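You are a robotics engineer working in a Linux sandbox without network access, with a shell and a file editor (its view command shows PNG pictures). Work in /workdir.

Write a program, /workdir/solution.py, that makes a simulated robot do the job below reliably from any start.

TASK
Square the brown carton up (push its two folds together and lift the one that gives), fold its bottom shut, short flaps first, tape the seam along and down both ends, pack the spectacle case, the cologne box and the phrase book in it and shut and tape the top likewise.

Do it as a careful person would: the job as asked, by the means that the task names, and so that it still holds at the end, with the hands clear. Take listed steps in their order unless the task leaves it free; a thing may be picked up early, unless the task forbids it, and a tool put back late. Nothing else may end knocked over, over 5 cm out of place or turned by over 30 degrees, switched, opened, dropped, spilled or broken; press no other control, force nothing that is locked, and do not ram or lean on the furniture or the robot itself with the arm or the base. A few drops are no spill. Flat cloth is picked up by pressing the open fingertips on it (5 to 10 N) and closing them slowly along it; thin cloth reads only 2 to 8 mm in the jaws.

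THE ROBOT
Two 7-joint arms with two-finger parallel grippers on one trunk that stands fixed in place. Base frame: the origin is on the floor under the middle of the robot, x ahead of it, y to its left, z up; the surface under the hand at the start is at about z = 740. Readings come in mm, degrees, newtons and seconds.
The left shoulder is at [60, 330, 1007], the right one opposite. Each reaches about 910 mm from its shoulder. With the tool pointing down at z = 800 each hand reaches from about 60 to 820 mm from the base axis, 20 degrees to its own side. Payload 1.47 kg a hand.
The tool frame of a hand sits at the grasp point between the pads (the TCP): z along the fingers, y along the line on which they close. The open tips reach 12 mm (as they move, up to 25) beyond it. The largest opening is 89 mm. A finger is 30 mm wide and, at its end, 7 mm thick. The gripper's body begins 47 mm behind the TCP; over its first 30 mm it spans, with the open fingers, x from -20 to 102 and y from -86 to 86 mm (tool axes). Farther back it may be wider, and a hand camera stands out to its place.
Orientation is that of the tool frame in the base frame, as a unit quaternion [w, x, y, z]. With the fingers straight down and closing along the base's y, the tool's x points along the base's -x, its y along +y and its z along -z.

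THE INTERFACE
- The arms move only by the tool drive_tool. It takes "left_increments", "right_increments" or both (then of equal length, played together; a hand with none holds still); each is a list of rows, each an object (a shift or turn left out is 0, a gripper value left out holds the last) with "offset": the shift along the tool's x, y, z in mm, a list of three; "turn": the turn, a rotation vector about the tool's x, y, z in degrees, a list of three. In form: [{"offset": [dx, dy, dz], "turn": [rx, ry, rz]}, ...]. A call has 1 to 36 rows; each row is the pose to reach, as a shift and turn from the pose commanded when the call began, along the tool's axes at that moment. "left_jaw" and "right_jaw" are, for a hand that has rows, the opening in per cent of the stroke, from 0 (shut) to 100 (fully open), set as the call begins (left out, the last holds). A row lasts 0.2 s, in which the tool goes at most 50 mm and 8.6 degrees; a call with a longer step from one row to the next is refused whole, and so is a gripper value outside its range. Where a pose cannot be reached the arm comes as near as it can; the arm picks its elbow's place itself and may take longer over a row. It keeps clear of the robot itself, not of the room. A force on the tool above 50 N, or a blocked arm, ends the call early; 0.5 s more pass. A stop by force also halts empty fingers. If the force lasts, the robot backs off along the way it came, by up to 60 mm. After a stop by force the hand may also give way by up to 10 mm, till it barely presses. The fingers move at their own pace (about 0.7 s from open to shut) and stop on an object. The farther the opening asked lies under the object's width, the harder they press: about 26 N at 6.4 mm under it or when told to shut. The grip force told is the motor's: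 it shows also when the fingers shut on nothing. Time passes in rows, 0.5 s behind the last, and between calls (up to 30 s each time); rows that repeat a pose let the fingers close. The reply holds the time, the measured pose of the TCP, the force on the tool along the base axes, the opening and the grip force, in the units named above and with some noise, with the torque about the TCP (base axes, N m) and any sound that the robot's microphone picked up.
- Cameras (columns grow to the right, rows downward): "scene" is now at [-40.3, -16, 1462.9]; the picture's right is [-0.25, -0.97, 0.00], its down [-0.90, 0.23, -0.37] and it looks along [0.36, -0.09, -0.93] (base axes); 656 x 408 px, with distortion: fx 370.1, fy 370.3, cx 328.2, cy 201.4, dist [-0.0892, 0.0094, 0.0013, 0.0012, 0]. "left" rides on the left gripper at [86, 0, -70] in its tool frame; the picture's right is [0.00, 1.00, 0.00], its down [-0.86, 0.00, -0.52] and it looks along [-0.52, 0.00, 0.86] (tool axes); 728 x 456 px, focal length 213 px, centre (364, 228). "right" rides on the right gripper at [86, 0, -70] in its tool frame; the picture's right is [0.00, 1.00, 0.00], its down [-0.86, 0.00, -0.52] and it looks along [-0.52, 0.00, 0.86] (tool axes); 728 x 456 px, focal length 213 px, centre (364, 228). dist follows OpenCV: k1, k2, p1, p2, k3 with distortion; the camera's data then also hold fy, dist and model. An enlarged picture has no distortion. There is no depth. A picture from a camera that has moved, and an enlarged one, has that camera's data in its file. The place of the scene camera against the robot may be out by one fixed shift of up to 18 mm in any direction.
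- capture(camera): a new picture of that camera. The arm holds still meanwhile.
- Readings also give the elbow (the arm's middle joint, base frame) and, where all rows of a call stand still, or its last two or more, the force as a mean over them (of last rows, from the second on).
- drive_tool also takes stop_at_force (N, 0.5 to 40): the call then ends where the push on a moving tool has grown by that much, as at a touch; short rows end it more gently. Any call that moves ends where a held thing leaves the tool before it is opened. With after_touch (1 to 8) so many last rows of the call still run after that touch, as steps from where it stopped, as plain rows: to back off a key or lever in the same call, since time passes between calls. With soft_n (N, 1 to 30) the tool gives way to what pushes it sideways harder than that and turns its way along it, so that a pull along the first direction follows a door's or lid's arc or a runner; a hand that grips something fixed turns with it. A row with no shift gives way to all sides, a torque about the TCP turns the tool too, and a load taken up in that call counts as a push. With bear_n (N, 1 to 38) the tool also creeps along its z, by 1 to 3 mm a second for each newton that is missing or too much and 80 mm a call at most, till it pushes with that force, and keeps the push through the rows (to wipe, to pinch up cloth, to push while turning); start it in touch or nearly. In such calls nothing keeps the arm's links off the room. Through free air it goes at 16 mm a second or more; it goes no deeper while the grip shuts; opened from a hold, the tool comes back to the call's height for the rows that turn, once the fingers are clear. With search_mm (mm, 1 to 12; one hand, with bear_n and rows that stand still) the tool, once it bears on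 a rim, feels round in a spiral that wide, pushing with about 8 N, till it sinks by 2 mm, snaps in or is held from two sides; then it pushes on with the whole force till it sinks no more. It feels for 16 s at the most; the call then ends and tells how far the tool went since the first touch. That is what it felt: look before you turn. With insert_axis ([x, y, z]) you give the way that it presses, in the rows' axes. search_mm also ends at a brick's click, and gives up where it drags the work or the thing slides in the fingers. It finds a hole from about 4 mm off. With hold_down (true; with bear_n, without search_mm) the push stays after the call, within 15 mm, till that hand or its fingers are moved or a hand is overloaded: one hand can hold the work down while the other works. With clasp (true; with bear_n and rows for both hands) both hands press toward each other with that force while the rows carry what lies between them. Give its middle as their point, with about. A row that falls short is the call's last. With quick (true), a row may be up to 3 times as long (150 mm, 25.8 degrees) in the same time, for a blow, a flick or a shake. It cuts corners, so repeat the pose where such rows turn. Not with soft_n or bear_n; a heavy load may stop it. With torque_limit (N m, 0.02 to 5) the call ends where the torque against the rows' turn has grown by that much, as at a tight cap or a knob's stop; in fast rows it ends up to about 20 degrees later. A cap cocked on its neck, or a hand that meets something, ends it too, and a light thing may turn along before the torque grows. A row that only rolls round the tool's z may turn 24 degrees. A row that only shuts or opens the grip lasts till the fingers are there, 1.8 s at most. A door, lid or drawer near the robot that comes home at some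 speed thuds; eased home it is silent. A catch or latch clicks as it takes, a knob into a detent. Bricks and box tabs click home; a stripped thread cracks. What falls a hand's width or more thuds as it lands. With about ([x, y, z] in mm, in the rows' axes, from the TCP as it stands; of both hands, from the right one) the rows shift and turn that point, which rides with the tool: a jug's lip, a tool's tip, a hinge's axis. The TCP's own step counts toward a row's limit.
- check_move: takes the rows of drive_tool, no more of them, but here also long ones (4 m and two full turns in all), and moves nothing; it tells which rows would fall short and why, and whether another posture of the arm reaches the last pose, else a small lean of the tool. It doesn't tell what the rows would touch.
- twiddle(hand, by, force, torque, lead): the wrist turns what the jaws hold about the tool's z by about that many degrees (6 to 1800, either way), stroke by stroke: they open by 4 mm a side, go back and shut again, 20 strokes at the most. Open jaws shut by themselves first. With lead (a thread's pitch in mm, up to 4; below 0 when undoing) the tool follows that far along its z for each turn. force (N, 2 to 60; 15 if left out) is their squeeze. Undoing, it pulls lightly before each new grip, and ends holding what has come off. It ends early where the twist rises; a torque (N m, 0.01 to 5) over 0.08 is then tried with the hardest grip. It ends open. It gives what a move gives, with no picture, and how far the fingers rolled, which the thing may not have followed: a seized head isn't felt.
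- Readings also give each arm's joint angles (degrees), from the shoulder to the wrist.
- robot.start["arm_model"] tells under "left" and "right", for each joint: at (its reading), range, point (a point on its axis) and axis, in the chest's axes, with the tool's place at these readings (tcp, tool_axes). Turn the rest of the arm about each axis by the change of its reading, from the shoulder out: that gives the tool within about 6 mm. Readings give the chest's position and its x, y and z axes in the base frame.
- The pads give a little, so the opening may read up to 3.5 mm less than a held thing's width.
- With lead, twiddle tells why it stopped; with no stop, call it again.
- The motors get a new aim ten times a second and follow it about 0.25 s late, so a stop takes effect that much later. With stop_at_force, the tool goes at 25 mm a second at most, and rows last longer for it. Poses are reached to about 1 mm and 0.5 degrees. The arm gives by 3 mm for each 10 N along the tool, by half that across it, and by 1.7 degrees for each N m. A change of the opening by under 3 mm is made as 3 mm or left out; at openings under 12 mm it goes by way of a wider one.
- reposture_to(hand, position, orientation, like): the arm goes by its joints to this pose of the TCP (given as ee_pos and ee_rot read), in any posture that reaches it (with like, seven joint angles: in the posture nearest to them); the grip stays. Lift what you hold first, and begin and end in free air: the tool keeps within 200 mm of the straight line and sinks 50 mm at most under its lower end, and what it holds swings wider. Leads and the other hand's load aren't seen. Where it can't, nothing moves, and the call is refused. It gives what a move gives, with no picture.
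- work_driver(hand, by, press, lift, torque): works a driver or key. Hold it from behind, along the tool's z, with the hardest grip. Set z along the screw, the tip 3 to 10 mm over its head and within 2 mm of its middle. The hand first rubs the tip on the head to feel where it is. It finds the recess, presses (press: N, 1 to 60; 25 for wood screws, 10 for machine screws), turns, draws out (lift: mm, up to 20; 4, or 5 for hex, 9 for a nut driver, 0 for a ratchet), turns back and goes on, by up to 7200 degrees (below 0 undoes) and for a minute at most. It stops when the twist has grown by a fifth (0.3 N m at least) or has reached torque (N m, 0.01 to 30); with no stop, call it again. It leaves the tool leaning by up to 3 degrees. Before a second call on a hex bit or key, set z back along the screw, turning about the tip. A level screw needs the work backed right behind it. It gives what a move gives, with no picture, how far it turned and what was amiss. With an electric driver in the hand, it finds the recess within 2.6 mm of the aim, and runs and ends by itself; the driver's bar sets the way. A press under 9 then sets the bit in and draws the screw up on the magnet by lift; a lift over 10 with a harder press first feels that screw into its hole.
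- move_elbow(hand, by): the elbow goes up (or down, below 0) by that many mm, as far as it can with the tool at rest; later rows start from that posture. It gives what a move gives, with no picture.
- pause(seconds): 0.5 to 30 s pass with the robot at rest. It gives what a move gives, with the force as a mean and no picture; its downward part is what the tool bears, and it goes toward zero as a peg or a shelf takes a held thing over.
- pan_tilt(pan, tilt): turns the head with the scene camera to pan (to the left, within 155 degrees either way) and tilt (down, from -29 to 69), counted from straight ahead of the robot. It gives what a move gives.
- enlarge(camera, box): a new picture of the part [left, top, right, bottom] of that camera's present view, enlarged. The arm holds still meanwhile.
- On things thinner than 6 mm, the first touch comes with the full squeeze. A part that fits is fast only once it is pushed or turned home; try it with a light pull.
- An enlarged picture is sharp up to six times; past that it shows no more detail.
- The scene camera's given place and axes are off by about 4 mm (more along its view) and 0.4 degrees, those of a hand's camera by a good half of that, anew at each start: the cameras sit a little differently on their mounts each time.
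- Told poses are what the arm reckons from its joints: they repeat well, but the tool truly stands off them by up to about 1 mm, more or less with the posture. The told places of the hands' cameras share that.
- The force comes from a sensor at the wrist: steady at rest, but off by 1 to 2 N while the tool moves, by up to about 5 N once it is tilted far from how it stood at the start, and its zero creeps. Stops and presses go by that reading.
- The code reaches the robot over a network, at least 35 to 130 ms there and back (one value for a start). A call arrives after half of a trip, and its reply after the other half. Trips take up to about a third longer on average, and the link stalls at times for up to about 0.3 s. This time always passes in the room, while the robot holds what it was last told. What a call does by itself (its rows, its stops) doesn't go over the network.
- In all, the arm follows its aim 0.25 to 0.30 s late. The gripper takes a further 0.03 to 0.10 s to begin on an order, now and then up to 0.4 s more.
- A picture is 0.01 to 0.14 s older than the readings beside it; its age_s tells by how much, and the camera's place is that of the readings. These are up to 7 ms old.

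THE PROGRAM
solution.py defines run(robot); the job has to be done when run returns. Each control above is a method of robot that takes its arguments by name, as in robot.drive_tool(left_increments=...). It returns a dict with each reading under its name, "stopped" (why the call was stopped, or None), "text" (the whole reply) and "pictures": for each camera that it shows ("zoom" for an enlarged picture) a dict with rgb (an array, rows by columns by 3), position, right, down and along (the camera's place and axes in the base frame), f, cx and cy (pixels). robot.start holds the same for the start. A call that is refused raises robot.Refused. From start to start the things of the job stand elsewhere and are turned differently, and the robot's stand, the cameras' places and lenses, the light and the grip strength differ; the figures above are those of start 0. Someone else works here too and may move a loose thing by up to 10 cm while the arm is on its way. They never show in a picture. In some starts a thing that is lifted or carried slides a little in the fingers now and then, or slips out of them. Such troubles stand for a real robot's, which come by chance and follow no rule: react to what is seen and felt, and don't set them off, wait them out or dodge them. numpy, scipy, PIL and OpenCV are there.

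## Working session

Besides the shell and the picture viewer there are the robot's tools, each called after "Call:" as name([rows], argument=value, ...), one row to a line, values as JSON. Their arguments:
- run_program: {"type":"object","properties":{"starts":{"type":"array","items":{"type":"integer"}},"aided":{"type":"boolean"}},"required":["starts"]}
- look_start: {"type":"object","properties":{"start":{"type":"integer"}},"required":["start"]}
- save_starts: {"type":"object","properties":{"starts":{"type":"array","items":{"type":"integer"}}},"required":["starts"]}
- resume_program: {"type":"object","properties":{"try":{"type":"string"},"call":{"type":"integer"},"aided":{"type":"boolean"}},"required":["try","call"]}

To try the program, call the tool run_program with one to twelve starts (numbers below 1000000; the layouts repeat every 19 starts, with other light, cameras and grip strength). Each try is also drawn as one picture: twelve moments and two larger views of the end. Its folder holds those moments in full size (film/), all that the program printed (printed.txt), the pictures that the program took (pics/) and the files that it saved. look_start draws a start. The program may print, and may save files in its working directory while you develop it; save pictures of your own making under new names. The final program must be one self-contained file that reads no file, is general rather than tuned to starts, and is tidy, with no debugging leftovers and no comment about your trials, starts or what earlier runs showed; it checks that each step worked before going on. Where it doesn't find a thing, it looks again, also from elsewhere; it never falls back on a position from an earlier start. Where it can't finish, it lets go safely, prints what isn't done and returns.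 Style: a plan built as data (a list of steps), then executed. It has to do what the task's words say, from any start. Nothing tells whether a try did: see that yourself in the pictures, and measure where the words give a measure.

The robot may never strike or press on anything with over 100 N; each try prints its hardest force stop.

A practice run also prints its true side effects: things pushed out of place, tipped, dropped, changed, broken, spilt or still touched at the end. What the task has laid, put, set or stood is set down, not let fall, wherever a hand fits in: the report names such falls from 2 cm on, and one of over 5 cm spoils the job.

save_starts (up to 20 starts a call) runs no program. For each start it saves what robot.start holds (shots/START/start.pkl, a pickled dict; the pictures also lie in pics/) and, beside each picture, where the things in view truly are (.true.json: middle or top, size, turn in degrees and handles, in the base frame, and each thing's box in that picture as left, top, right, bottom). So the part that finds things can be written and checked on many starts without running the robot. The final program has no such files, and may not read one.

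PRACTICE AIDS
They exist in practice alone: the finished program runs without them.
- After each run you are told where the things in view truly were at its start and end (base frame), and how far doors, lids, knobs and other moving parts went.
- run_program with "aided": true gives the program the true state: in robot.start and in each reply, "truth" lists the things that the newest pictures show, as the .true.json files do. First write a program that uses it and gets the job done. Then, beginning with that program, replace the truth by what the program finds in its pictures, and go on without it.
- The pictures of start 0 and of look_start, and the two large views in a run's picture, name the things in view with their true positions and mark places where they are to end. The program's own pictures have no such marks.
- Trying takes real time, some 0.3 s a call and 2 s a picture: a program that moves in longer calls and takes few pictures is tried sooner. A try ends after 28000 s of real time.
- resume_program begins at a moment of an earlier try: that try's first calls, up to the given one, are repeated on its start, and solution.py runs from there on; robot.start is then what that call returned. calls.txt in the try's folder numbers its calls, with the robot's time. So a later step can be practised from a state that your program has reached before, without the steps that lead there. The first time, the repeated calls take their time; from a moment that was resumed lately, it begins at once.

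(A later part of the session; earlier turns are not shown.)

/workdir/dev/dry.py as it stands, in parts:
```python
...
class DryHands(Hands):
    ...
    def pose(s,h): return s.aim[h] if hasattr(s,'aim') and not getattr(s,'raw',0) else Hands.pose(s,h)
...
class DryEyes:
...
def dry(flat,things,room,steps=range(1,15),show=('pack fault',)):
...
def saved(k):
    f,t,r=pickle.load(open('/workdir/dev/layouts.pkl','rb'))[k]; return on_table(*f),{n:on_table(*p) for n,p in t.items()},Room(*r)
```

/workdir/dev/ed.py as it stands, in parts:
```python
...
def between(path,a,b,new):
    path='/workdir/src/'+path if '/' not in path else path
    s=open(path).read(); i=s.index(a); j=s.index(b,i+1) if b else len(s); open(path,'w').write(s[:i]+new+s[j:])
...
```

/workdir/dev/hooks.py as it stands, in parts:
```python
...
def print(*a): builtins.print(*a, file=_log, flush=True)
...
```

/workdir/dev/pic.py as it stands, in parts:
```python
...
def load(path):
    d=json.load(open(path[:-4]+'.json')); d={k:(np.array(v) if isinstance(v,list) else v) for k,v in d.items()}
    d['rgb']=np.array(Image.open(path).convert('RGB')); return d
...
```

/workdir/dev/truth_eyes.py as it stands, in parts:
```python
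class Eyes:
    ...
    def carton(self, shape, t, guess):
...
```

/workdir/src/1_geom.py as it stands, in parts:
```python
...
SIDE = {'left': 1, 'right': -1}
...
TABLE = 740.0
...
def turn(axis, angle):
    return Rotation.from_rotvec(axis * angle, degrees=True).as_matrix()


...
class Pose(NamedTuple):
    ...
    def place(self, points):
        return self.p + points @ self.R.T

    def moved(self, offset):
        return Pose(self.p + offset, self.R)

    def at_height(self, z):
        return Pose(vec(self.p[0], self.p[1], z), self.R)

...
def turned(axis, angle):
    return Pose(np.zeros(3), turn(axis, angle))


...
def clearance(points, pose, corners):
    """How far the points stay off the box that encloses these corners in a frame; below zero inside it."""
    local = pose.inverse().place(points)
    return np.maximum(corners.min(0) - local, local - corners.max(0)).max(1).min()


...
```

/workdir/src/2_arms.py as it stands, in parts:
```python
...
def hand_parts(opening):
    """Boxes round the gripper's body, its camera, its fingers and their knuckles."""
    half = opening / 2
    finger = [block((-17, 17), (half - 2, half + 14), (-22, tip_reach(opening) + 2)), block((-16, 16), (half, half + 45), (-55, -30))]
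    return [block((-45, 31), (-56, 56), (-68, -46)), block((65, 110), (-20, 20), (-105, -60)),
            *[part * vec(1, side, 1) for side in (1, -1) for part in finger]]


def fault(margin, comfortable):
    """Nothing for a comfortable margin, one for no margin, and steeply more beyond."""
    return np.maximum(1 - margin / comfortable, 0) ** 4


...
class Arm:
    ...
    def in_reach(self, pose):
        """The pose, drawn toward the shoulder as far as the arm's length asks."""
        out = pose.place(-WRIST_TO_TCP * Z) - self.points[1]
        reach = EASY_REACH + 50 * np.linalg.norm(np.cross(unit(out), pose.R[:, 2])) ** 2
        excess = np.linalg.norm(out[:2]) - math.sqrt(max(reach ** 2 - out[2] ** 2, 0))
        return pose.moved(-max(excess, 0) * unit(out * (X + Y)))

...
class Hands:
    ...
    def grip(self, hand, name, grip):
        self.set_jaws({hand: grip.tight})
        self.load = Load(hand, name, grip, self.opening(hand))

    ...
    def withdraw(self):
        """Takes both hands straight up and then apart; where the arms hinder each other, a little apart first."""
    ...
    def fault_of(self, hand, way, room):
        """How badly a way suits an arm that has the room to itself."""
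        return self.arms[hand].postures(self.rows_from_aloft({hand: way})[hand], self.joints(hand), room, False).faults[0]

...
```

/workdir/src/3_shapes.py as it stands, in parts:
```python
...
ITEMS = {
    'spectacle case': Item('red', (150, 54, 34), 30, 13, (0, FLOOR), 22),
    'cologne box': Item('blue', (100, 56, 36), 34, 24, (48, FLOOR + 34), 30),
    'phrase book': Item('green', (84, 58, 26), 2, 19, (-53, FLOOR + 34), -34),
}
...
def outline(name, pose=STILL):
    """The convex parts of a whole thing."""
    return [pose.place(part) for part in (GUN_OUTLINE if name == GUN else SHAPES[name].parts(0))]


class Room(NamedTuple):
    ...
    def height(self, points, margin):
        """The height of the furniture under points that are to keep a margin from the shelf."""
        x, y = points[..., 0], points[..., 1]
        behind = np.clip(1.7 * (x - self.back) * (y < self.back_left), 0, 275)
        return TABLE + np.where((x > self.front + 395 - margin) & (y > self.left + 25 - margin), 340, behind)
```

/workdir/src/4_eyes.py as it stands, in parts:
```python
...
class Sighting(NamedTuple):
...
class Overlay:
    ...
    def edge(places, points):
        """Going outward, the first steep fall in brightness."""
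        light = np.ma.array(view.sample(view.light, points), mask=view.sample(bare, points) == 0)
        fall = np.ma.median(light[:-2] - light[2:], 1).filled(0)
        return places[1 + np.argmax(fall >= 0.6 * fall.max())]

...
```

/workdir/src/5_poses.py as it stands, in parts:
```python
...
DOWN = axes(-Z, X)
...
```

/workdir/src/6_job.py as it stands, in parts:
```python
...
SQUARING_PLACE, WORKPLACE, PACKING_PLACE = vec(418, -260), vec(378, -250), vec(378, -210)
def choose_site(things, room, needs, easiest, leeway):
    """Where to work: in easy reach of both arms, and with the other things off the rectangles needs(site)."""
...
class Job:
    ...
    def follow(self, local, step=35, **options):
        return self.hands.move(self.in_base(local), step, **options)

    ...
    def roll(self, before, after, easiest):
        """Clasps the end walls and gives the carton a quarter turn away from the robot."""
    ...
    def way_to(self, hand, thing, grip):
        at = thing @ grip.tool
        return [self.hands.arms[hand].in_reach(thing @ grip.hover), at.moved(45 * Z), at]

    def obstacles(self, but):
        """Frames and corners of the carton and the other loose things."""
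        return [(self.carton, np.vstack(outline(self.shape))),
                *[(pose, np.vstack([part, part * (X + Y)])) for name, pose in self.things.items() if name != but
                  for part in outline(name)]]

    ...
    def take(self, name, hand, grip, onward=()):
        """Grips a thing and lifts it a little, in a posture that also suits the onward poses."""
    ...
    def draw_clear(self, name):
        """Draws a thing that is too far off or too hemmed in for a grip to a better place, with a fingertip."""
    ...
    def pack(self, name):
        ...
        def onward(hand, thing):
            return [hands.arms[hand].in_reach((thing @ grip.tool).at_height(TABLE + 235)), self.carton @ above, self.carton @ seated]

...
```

View /tmp/s.png

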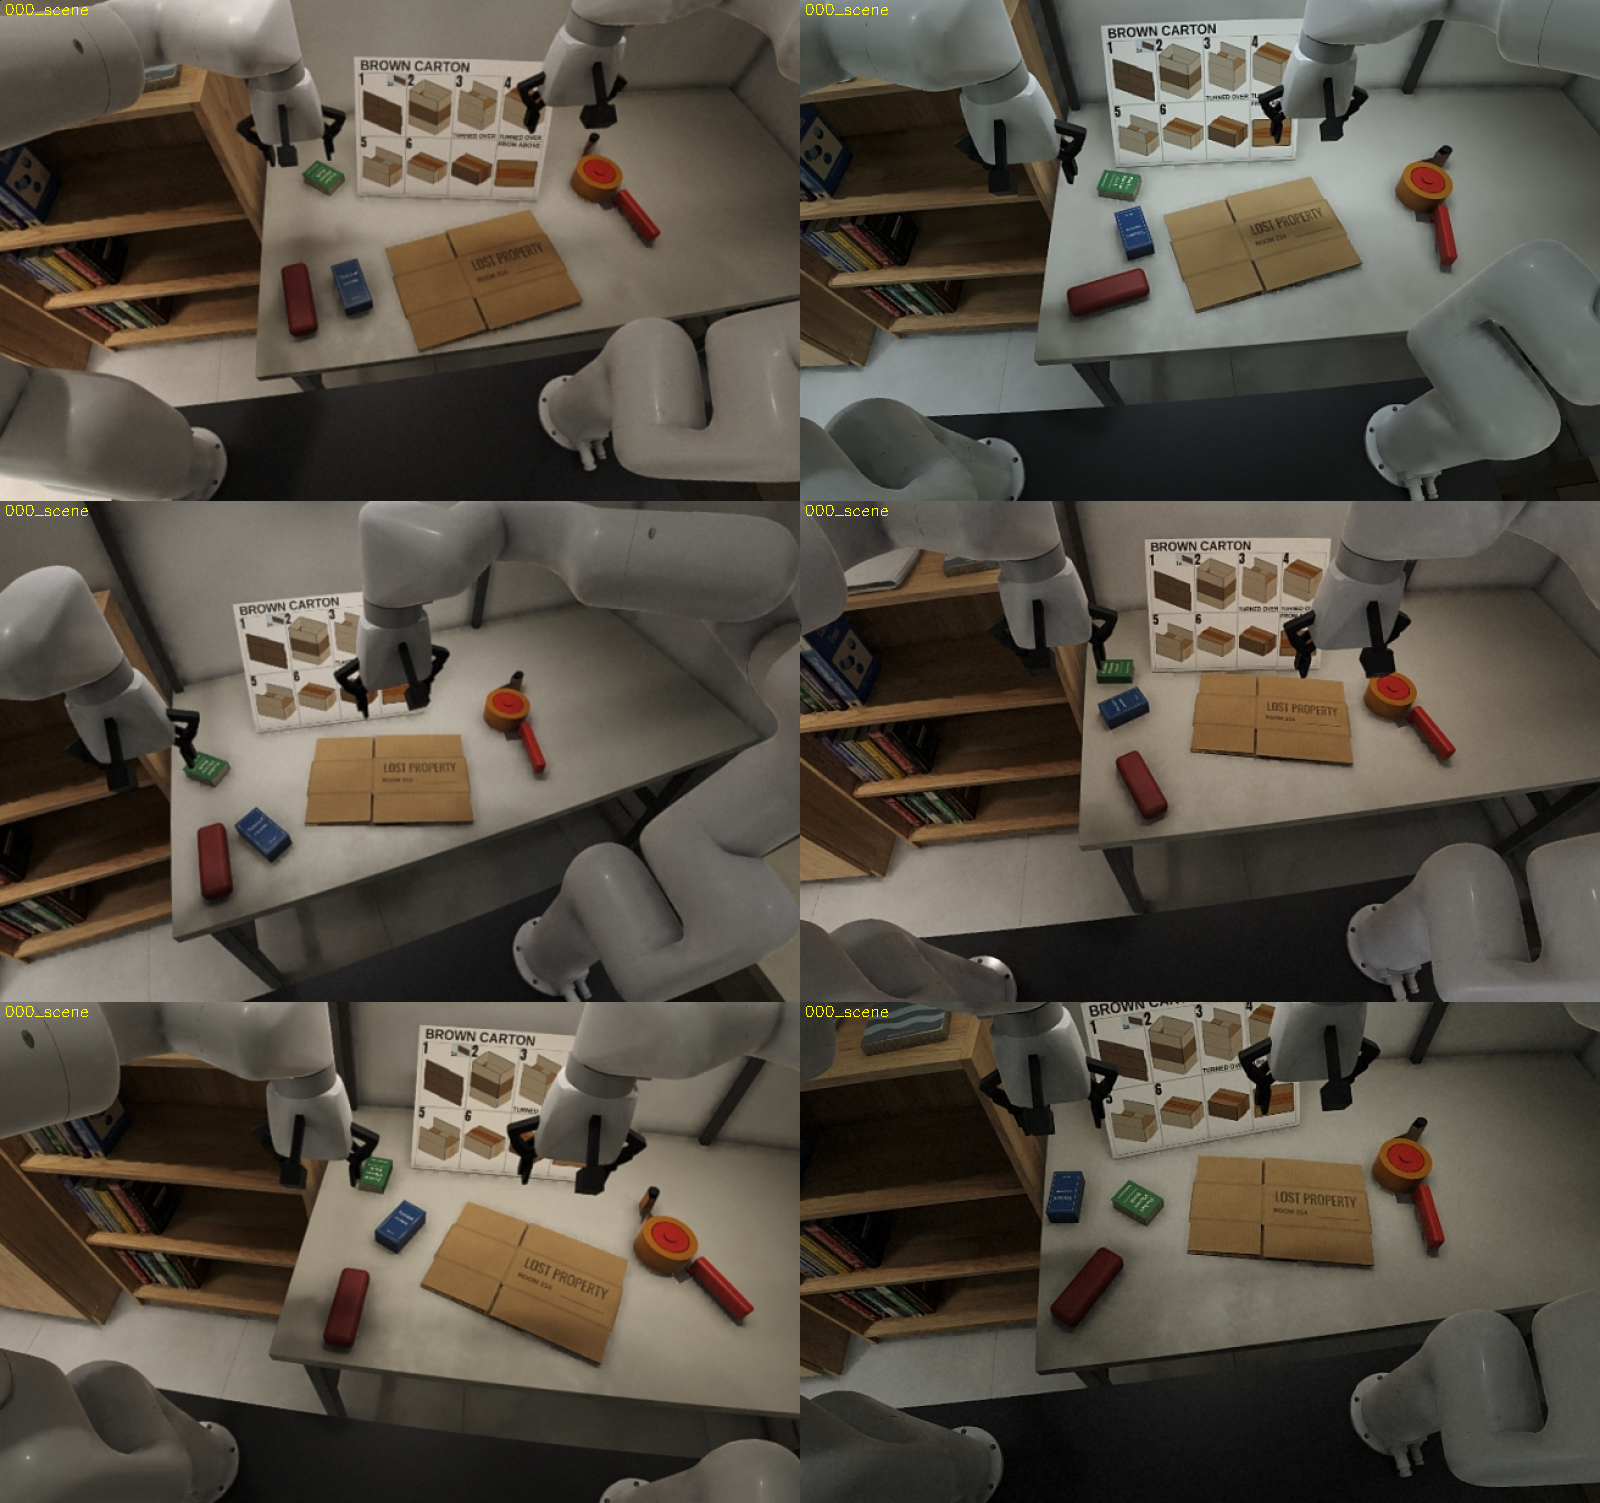

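```bash
cd /workdir && dev/do <<'E'
sub(S,"(y < self.back_left), 0, 275)","(y < self.back_left + margin), 0, 275)")
sub(E,"beyond[printed > 0][:, 1].max() + 90)","beyond[printed > 0][:, 1].max() + 28)")
between(J,"    def choose_grip(","    def take(",'''    def cramped(self, name, poses, opening):
        """How badly a hand that goes for a thing through these poses comes near anything else."""
        points = np.vstack([pose.place(part) for pose in poses for part in hand_parts(opening)])
        return (fault(min(clearance(points, *obstacle) for obstacle in self.obstacles(name)), 15)
                + fault((points[:, 2] + 10 - self.room.height(points, 15)).min(), 12))

    def choose_grip(self, name, grip, onward):
        """The fault, the hand and the pose of the thing that suit best; onward(hand, thing) gives the poses that follow."""
        self.hands.withdraw()
        choices = []
        for hand, thing in product(SIDE, either_way(self.things[name])):
            way = self.way_to(hand, thing, grip)
            print('   choice', hand, thing.yaw, self.cramped(name, way, grip.wide), self.hands.fault_of(hand, way + onward(hand, thing), self.room))
            choices.append((self.cramped(name, way, grip.wide)
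                            + self.hands.fault_of(hand, way + onward(hand, thing), self.room), hand, thing))
        return min(choices, key=lambda choice: choice[0])

''')
sub(G,"def block(x, y, z):",'''def either_way(pose):
    return pose, pose @ turned(Z, 180)


def block(x, y, z):''')
between(J,"    def draw_clear(self, name):","        way = min((turn(Z, angle)",'''    def draw_clear(self, name, grip):
        """Draws a thing that is too far off or too hemmed in for its grip to a better place, with a fingertip."""
        hands, thing = self.hands, self.things[name]
        shoulders = {hand: hands.arms[hand].points[1] * (X + Y) + TABLE * Z for hand in SIDE}
        hand = min(SIDE, key=lambda hand: np.linalg.norm(thing.p - shoulders[hand]))

        def way_fault(way):
            swept = np.vstack([thing.moved(part * way).place(rim(name)) for part in (0.25, 0.5, 0.75, 1)])
            end = thing.moved(way)
            x, y, _ = end.p
            return (fault(min(clearance(swept, *obstacle) for obstacle in self.obstacles(name)), 15)
                    + min(self.cramped(name, self.way_to(hand, pose, grip), grip.wide + 30) for pose in either_way(end))
                    + fault(720 - np.linalg.norm(end.p - shoulders[hand]), 150)
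                    + fault(min(x - self.room.front, self.room.left - y) - 30, 60))

''')
sub(J,"""        badness, hand, thing, _ = self.choose_grip(name, [grip], onward)
        print('pack fault', badness)
        if badness > 1.5:
            self.draw_clear(name)
            badness, hand, thing, _ = self.choose_grip(name, [grip], onward)
            print('pack fault', badness)
        self.things[name] = thing
        self.take(name, hand, grip, onward(hand, thing))
""","""        for draws_left in (2, 1, 0):
            badness, hand, self.things[name] = self.choose_grip(name, grip, onward)
            print('pack fault', badness)
            if badness < 1.5 or not draws_left:
                break
            self.draw_clear(name, grip)
        self.take(name, hand, grip, onward(hand, self.things[name]))
""")
sub(S,'''class Room(NamedTuple):''','''def rim(name):
    """Points all round a thing, a little above the table."""
    edges = [np.linspace(part, np.roll(part, shift, 0), 5) for part in outline(name) for shift in (2, 4)]
    return np.vstack([edge.reshape(-1, 3) for edge in edges]) * (X + Y) + 10 * Z


class Room(NamedTuple):''')
between(J,"    others = np.vstack([np.linspace(part","    def site_fault","    others = np.vstack([pose.place(rim(name)) for name, pose in things.items()])\n\n")
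E
python3 - <<'E'
import pickle
L=pickle.load(open('/workdir/dev/layouts.pkl','rb'))
L={k:(f,t,[*r[:3],r[3]-62]) for k,(f,t,r) in (L.items() if isinstance(L,dict) else enumerate(L))}
pickle.dump(L,open('/workdir/dev/layouts.pkl','wb'))
E
cat > dev/t_pack.py <<'E'
exec(open('/workdir/dev/dry.py').read())
import builtins
for k in map(int,sys.argv[1:]):
    f,t,r=saved(k)
    job=Job(FakeRobot); job.hands=DryHands(); job.eyes=DryEyes(job.hands); job.things,job.room=dict(t),r; job.shape='flared'
    job.carton=choose_site(t,r,lambda site:[(site,(118,135))],PACKING_PLACE,(40,65))
    require=lambda *a:None; find=lambda n,v,g,r:Sighting(g,0,0)
    for n in ITEMS:
        L=[]; print=lambda *a:L.append(a)
        before=job.things[n].p; job.pack(n); after=job.things.pop(n).p
        if len([a for a in L if a[0]=='pack fault'])>1 or [a for a in L if a[0]=='pack fault'][0][1]>.5:
            builtins.print(k,n,before[:2],after[:2],'carton',job.carton.p[:2])
            builtins.print('    ',*[f'{a[1][0]}{a[2]:.0f}:{a[3]:.2g}+{a[4]:.2g}' if 'choice' in a[0] else '\n    ' for a in L if a[0] in('   choice','pack fault')],flush=True)
E
(python3 dev/t_pack.py 0 1 2 3 4 5 6 7 8 9 > /tmp/d1.txt 2>&1 & python3 dev/t_pack.py 10 11 12 13 14 15 16 17 18 > /tmp/d2.txt 2>&1; wait; cat /tmp/d1.txt /tmp/d2.txt)
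```

```text
2 cologne box [402. -61.] [448.  -22.4] carton [ 380. -250.]
     l4:3.3+0.14 l-176:5.3+0.14 r4:3.3+0.059 r-176:5.3+4.3 
     l4:0+0.14 l-176:0+0.14 r4:0+0.036 r-176:0+2.3 
    
4 cologne box [426. -73.] [436.4 -13.9] carton [ 380. -260.]
     l171:4+0.15 l-9:10+0.13 r171:4+8 r-9:10+0.054 
     l171:0+0.15 l-9:0+0.13 r171:0+28 r-9:0+0.041 
    
8 phrase book [572. 122.] [512. 122.] carton [ 380. -210.]
     l84:2e+05+0.2 l-96:0+26 r84:2e+05+0.15 r-96:0+1.5e+02 
     l-96:0+26 l84:0+0.13 r-96:0+1.5e+02 r84:0+0.099 
    
10 phrase book [633. 129.] [527.  167.6] carton [ 380. -210.]
     l-106:0+26 l74:4.6+0.14 r-106:0+1.5e+02 r74:4.6+1.6e+02 
     l74:2e+05+0.14 l-106:0+26 r74:2e+05+1.6e+02 r-106:0+1.5e+02 
     l-106:0+26 l74:0+0.12 r-106:0+1.5e+02 r74:0+0.13 
    
11 phrase book [738.  97.] [638.  97.] carton [ 390. -210.]
     l83:2e+05+0.22 l-97:0+59 r83:2e+05+45 r-97:0+1.5e+02 
     l-97:0+31 l83:0+0.13 r-97:0+1.5e+02 r83:0+1.4e+02 
    
17 phrase book [656. 189.] [599.6 168.5] carton [ 400. -210.]
     l-131:0+37 l49:2e+05+0.18 r-131:0+2.3e+02 r49:2e+05+42 
     l-131:0+37 l49:0+0.11 r-131:0+1.4e+02 r49:0+16 
    
18 phrase book [655.  81.] [561.  115.2] carton [ 370. -210.]
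     l-132:18+24 l48:6.6e+03+0.17 r-132:7.9e+02+1.5e+02 r48:6.6e+03+3.2e+02 
     l-132:0+22 l48:0+0.12 r-132:0+1.5e+02 r48:0+0.097 
    
```

```bash
cd /workdir && dev/do <<'E'
sub(J,"""            return [hands.arms[hand].in_reach((thing @ grip.tool).at_height(TABLE + 235)), self.carton @ above, self.carton @ seated]
""","""            \"\"\"The camera swings round on the far side, where the wrist has its range.\"\"\"
            first, last = hands.arms[hand].in_reach((thing @ grip.tool).at_height(TABLE + 235)), self.carton @ above
            half_way = Pose((first.p + last.p) / 2, turn(Z, (first.yaw + last.yaw) / 2) @ DOWN)
            return [first, half_way, last, self.carton @ seated]
""")
sub(J,"onward(hand, self.things[name])[:2]}, 22)","onward(hand, self.things[name])[:-1]}, 22)")
E
(python3 dev/t_pack.py 0 1 2 3 4 5 6 7 8 9 > /tmp/d1.txt 2>&1 & python3 dev/t_pack.py 10 11 12 13 14 15 16 17 18 > /tmp/d2.txt 2>&1; wait; cat /tmp/d1.txt /tmp/d2.txt)
dev/do <<'E'
import re
s=open('/workdir/src/6_job.py').read()
s=re.sub(r"            print\('   choice'.*\n","",s); open('/workdir/src/6_job.py','w').write(s)
E
dev/build quiet
```

```text
2 cologne box [402. -61.] [448.  -22.4] carton [ 380. -250.]
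     l4:3.3+0.14 l-176:5.3+0.14 r4:3.3+0.059 r-176:5.3+4.3 
     l4:0+0.14 l-176:0+0.14 r4:0+0.036 r-176:0+2.3 
    
4 cologne box [426. -73.] [436.4 -13.9] carton [ 380. -260.]
     l171:4+22 l-9:10+0.13 r171:4+0.33 r-9:10+0.054 
     l171:0+2.7 l-9:0+0.13 r171:0+0.4 r-9:0+0.041 
    
11 phrase book [738.  97.] [638.  97.] carton [ 390. -210.]
     l83:2e+05+0.22 l-97:0+28 r83:2e+05+45 r-97:0+30 
     l-97:0+0.11 l83:0+0.13 r-97:0+0.15 r83:0+1.4e+02 
    
18 phrase book [655.  81.] [561.  115.2] carton [ 370. -210.]
     l-132:18+0.13 l48:6.6e+03+0.17 r-132:7.9e+02+0.31 r48:6.6e+03+3.2e+02 
     l-132:0+0.12 l48:0+0.12 r-132:0+0.42 r48:0+0.097 
    
```

Call:
run_program(starts=[68,50,56,59], aided=true)

```text
start 68: the program ran to its end; ended at 834 s after 515 calls; force stops 0; side effects: none; picture: runs/053_start68/film.png
truly, at the start (base frame, mm): brown carton middle [576.0, -185.0, 742.0], turned -104.0 degrees; spectacle case middle [409.0, 49.0, 757.0], turned 21.0 degrees; brown carton inside top [535.0, -175.0, 813.0], turned -104.0 degrees; cologne box middle [612.0, 78.0, 758.0], turned 24.0 degrees; phrase book middle [738.0, 97.0, 753.0], turned -7.0 degrees; brown carton back bottom flap middle [462.0, -301.0, 751.0], turned to 0.0 degrees (shut 90.0, open 0.0); brown carton front bottom flap middle [495.0, -165.0, 742.0], turned to 0.0 degrees (shut 90.0, open 0.0); brown carton left bottom flap middle [507.0, -132.0, 748.0], turned to 0.0 degrees (shut 90.0, open 0.0); brown carton back wall middle [543.0, -321.0, 751.0], turned to 178.0 degrees (shut 90.0, open 0.0); brown carton left wall middle [584.0, -151.0, 748.0], turned to 2.0 degrees (shut 90.0, open 0.0); brown carton back top flap middle [625.0, -341.0, 751.0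], turned to 0.0 degrees (shut 90.0, open 0.0); grey paperback book middle [830.0, 320.0, 1055.0], turned -84.0 degrees; front half of the grey paperback book middle [830.0, 320.0, 1064.0], turned to -0.0 degrees (shut 0.0, open 180.0); cover of the grey paperback book middle [830.0, 320.0, 1069.0], turned to -0.0 degrees (shut 0.0, open 180.0); brown carton front top flap middle [658.0, -205.0, 742.0], turned to 0.0 degrees (shut 90.0, open 0.0); brown carton left top flap middle [662.0, -170.0, 748.0], turned to 0.0 degrees (shut 90.0, open 0.0)
truly, at the end (base frame, mm): brown carton middle [477.0, -207.0, 790.0], turned -87.0 degrees; spectacle case middle [406.0, -210.0, 764.0], turned -87.0 degrees; cologne box middle [404.0, -170.0, 799.0], turned 3.0 degrees; phrase book middle [738.0, 97.0, 753.0], turned -7.0 degrees; brown carton right top flap middle [411.0, -321.0, 870.0], turned to -0.0 degrees (shut 90.0, open 0.0); brown carton back top flap middle [310.0, -222.0, 864.0], turned to -42.6 degrees (shut 90.0, open 0.0); brown carton right wall middle [411.0, -321.0, 790.0], turned to 87.3 degrees (shut 90.0, open 0.0)
truly, parts that move: brown carton back bottom flap turns from 90 (shut) to 0 (open) degrees: 0 at the start, 0 to 90.6 on the way, 90.4 at the end; brown carton front bottom flap turns from 90 (shut) to 0 (open) degrees: 0 at the start, 0 to 90.4 on the way, 90.3 at the end; brown carton left bottom flap turns from 90 (shut) to 0 (open) degrees: 0 at the start, 0 to 162 on the way, 90 at the end; brown carton back wall turns from 90 (shut) to 0 (open) degrees: 178 at the start, 52.9 to 178 on the way, 92.7 at the end; brown carton left wall turns from 90 (shut) to 0 (open) degrees: 2 at the start, 2 to 127.1 on the way, 87.3 at the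 end; brown carton back top flap turns from 90 (shut) to 0 (open) degrees: 0 at the start, -86.1 to 0.9 on the way, -42.6 at the end; front half of the grey paperback book turns from 0 (shut) to 180 (open) degrees: -0 at the start, -0 to -0 on the way, -0 at the end; cover of the grey paperback book turns from 0 (shut) to 180 (open) degrees: -0 at the start, -0 to -0 on the way, -0 at the end

start 50: the program ran to its end; ended at 1179 s after 654 calls; force stops 16, the hardest at 78 N; side effects: lost gun on the floor; picture: runs/053_start50/film.png
truly, at the start (base frame, mm): brown carton middle [496.0, -109.0, 742.0], turned -110.0 degrees; spectacle case middle [352.0, 152.0, 757.0], turned 177.0 degrees; brown carton inside top [456.0, -95.0, 813.0], turned -110.0 degrees; cologne box middle [543.0, 79.0, 758.0], turned -119.0 degrees; phrase book middle [685.0, 155.0, 753.0], turned 83.0 degrees; brown carton back wall middle [447.0, -241.0, 751.0], turned to 178.0 degrees (shut 90.0, open 0.0); brown carton back bottom flap middle [369.0, -212.0, 751.0], turned to 0.0 degrees (shut 90.0, open 0.0); brown carton front bottom flap middle [417.0, -80.0, 742.0], turned to 0.0 degrees (shut 90.0, open 0.0); brown carton back top flap middle [526.0, -270.0, 751.0], turned to 0.0 degrees (shut 90.0, open 0.0); brown carton left bottom flap middle [433.0, -49.0, 748.0], turned to 0.0 degrees (shut 90.0, open 0.0); brown carton left wall middle [508.0, -76.0, 748.0], turned to 2.0 degrees (shut 90.0, open 0.0); brown carton front top flap middle [574.0, -138.0, 742.0], turned to 0.0 degrees (shut 90.0, open 0.0); brown carton left top flap middle [583.0, -104.0, 748.0], turned to 0.0 degrees (shut 90.0, open 0.0); red tape gun middle [534.0, -479.0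, 769.0], turned 34.0 degrees; grey paperback book middle [780.0, 420.0, 1055.0], turned -84.0 degrees; front half of the grey paperback book middle [780.0, 420.0, 1064.0], turned to -0.0 degrees (shut 0.0, open 180.0)
truly, at the end (base frame, mm): brown carton middle [495.0, -296.0, 790.0], turned -87.0 degrees; brown carton back top flap middle [381.0, -309.0, 860.0], turned to 52.8 degrees (shut 90.0, open 0.0); brown carton front top flap middle [467.0, -297.0, 860.0], turned to 52.7 degrees (shut 90.0, open 0.0); brown carton left top flap middle [421.0, -232.0, 835.0], turned to 88.7 degrees (shut 90.0, open 0.0); brown carton right top flap middle [426.0, -374.0, 835.0], turned to 88.7 degrees (shut 90.0, open 0.0); brown carton back wall middle [352.0, -310.0, 790.0], turned to 92.8 degrees (shut 90.0, open 0.0); brown carton left wall middle [417.0, -196.0, 790.0], turned to 87.2 degrees (shut 90.0, open 0.0); brown carton front bottom flap middle [460.0, -298.0, 742.0], turned to 90.0 degrees (shut 90.0, open 0.0)
truly, parts that move: brown carton back wall turns from 90 (shut) to 0 (open) degrees: 178 at the start, 52.8 to 178 on the way, 92.8 at the end; brown carton back bottom flap turns from 90 (shut) to 0 (open) degrees: 0 at the start, 0 to 90.5 on the way, 90.1 at the end; brown carton front bottom flap turns from 90 (shut) to 0 (open) degrees: 0 at the start, 0 to 90.5 on the way, 90 at the end; brown carton back top flap turns from 90 (shut) to 0 (open) degrees: 0 at the start, -86 to 90.3 on the way, 52.8 at the end; brown carton left bottom flap turns from 90 (shut) to 0 (open) degrees: 0 at the start, 0 to 162.8 on the way, 89.8 at the end; brown carton left wall turns from 90 (shut) to 0 (open) degrees: 2 at the start, 2 to 127.2 on the way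, 87.2 at the end; brown carton front top flap turns from 90 (shut) to 0 (open) degrees: 0 at the start, -86.7 to 90.3 on the way, 52.7 at the end; brown carton left top flap turns from 90 (shut) to 0 (open) degrees: 0 at the start, 0 to 102.6 on the way, 88.7 at the end

start 56: the program ran to its end; ended at 442 s after 275 calls; force stops 0; side effects: none; picture: runs/053_start56/film.png
truly, at the start (base frame, mm): brown carton middle [339.0, -163.0, 742.0], turned -81.0 degrees; spectacle case middle [340.0, 138.0, 757.0], turned 8.0 degrees; brown carton inside top [297.0, -169.0, 813.0], turned -81.0 degrees; cologne box middle [351.0, 33.0, 758.0], turned -78.0 degrees; phrase book middle [655.0, 81.0, 753.0], turned 138.0 degrees; brown carton back top flap middle [443.0, -288.0, 751.0], turned to 0.0 degrees (shut 90.0, open 0.0); brown carton back wall middle [360.0, -301.0, 751.0], turned to 178.0 degrees (shut 90.0, open 0.0); brown carton front top flap middle [421.0, -150.0, 742.0], turned to 0.0 degrees (shut 90.0, open 0.0); brown carton left top flap middle [412.0, -116.0, 748.0], turned to 0.0 degrees (shut 90.0, open 0.0); brown carton left wall middle [333.0, -128.0, 748.0], turned to 2.0 degrees (shut 90.0, open 0.0); brown carton back bottom flap middle [277.0, -314.0, 751.0], turned to 0.0 degrees (shut 90.0, open 0.0); carton leaflet middle [650.0, -222.0, 873.0], turned -100.0 degrees; brown carton front bottom flap middle [256.0, -176.0, 742.0], turned to 0.0 degrees (shut 90.0, open 0.0); brown carton left bottom flap middle [254.0, -140.0, 748.0], turned to 0.0 degrees (shut 90.0, open 0.0)
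truly, at the end (base frame, mm): brown carton middle [307.0, -244.0, 859.0], turned -93.0 degrees; spectacle case middle [340.0, 138.0, 757.0], turned 8.0 degrees; brown carton inside top [378.0, -248.0, 901.0], turned -93.0 degrees; cologne box middle [351.0, 33.0, 758.0], turned -78.0 degrees; phrase book middle [655.0, 81.0, 753.0], turned 138.0 degrees; brown carton right bottom flap middle [376.0, -322.0, 901.0], turned to 93.6 degrees (shut 90.0, open 0.0); brown carton right wall middle [372.0, -358.0, 859.0], turned to 87.2 degrees (shut 90.0, open 0.0); brown carton front bottom flap middle [335.0, -245.0, 929.0], turned to 52.4 degrees (shut 90.0, open 0.0); brown carton back bottom flap middle [421.0, -256.0, 928.0], turned to 53.3 degrees (shut 90.0, open 0.0); brown carton right top flap middle [372.0, -357.0, 779.0], turned to 0.2 degrees (shut 90.0, open 0.0); brown carton back wall middle [450.0, -258.0, 859.0], turned to 92.8 degrees (shut 90.0, open 0.0)
truly, parts that move: brown carton back top flap turns from 90 (shut) to 0 (open) degrees: 0 at the start, 0 to 4.4 on the way, 2 at the end; brown carton back wall turns from 90 (shut) to 0 (open) degrees: 178 at the start, 53.4 to 178 on the way, 92.8 at the end; brown carton front top flap turns from 90 (shut) to 0 (open) degrees: 0 at the start, -1.5 to 0.2 on the way, -0.4 at the end; brown carton left top flap turns from 90 (shut) to 0 (open) degrees: 0 at the start, 0 to 0 on the way, 0 at the end; brown carton left wall turns from 90 (shut) to 0 (open) degrees: 2 at the start, 2 to 126.6 on the way, 87.2 at the end; brown carton back bottom flap turns from 90 (shut) to 0 (open) degrees: 0 at the start, 0 to 90.5 on the way, 53.3 at the end; brown carton front bottom flap turns from 90 (shut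) to 0 (open) degrees: 0 at the start, 0 to 89.2 on the way, 52.4 at the end; brown carton left bottom flap turns from 90 (shut) to 0 (open) degrees: 0 at the start, 0 to 163.6 on the way, 97.2 at the end

start 59: the program ran to its end; ended at 1086 s after 583 calls; force stops 0; side effects: none; picture: runs/053_start59/film.png
truly, at the start (base frame, mm): brown carton middle [458.0, -249.0, 742.0], turned -92.0 degrees; spectacle case middle [412.0, 34.0, 757.0], turned -180.0 degrees; brown carton inside top [416.0, -247.0, 813.0], turned -92.0 degrees; cologne box middle [402.0, -61.0, 758.0], turned -86.0 degrees; phrase book middle [602.0, 9.0, 753.0], turned 153.0 degrees; brown carton back wall middle [452.0, -388.0, 751.0], turned to 178.0 degrees (shut 90.0, open 0.0); brown carton back top flap middle [536.0, -392.0, 751.0], turned to 0.0 degrees (shut 90.0, open 0.0); brown carton back bottom flap middle [368.0, -385.0, 751.0], turned to 0.0 degrees (shut 90.0, open 0.0); brown carton front top flap middle [541.0, -252.0, 742.0], turned to 0.0 degrees (shut 90.0, open 0.0); red tape gun middle [587.0, -620.0, 769.0], turned -5.0 degrees; grey paperback book middle [780.0, 270.0, 1055.0], turned -84.0 degrees; brown carton front bottom flap middle [374.0, -245.0, 742.0], turned to 0.0 degrees (shut 90.0, open 0.0); front half of the grey paperback book middle [780.0, 270.0, 1064.0], turned to -0.0 degrees (shut 0.0, open 180.0); cover of the grey paperback book middle [780.0, 270.0, 1069.0], turned to -0.0 degrees (shut 0.0, open 180.0); brown carton left wall middle [459.0, -213.0, 748.0], turned to 2.0 degrees (shut 90.0, open 0.0); brown carton left top flap middle [539.0, -217.0, 748.0], turned to 0.0 degrees (shut 90.0, open 0.0)
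truly, at the end (base frame, mm): brown carton middle [470.0, -246.0, 790.0], turned -88.0 degrees; brown carton right top flap middle [399.0, -324.0, 834.0], turned to 90.0 degrees (shut 90.0, open 0.0); brown carton right wall middle [402.0, -359.0, 790.0], turned to 87.3 degrees (shut 90.0, open 0.0); brown carton back top flap middle [362.0, -257.0, 838.0], turned to 90.3 degrees (shut 90.0, open 0.0)
truly, parts that move: brown carton back wall turns from 90 (shut) to 0 (open) degrees: 178 at the start, 53 to 178 on the way, 92.7 at the end; brown carton back top flap turns from 90 (shut) to 0 (open) degrees: 0 at the start, -85.7 to 90.3 on the way, 90.3 at the end; brown carton back bottom flap turns from 90 (shut) to 0 (open) degrees: 0 at the start, 0 to 90.5 on the way, 90.1 at the end; brown carton front top flap turns from 90 (shut) to 0 (open) degrees: 0 at the start, -87.3 to 90.3 on the way, 90.3 at the end; brown carton front bottom flap turns from 90 (shut) to 0 (open) degrees: 0 at the start, 0 to 90.5 on the way, 90.1 at the end; front half of the grey paperback book turns from 0 (shut) to 180 (open) degrees: -0 at the start, -0 to -0 on the way, -0 at the end; cover of the grey paperback book turns from 0 (shut) to 180 (open) degrees: -0 at the start, -0 to -0 on the way, -0 at the end; brown carton left wall turns from 90 (shut) to 0 (open) degrees: 2 at the start, 2 to 127 on the way, 87.3 at the end
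```

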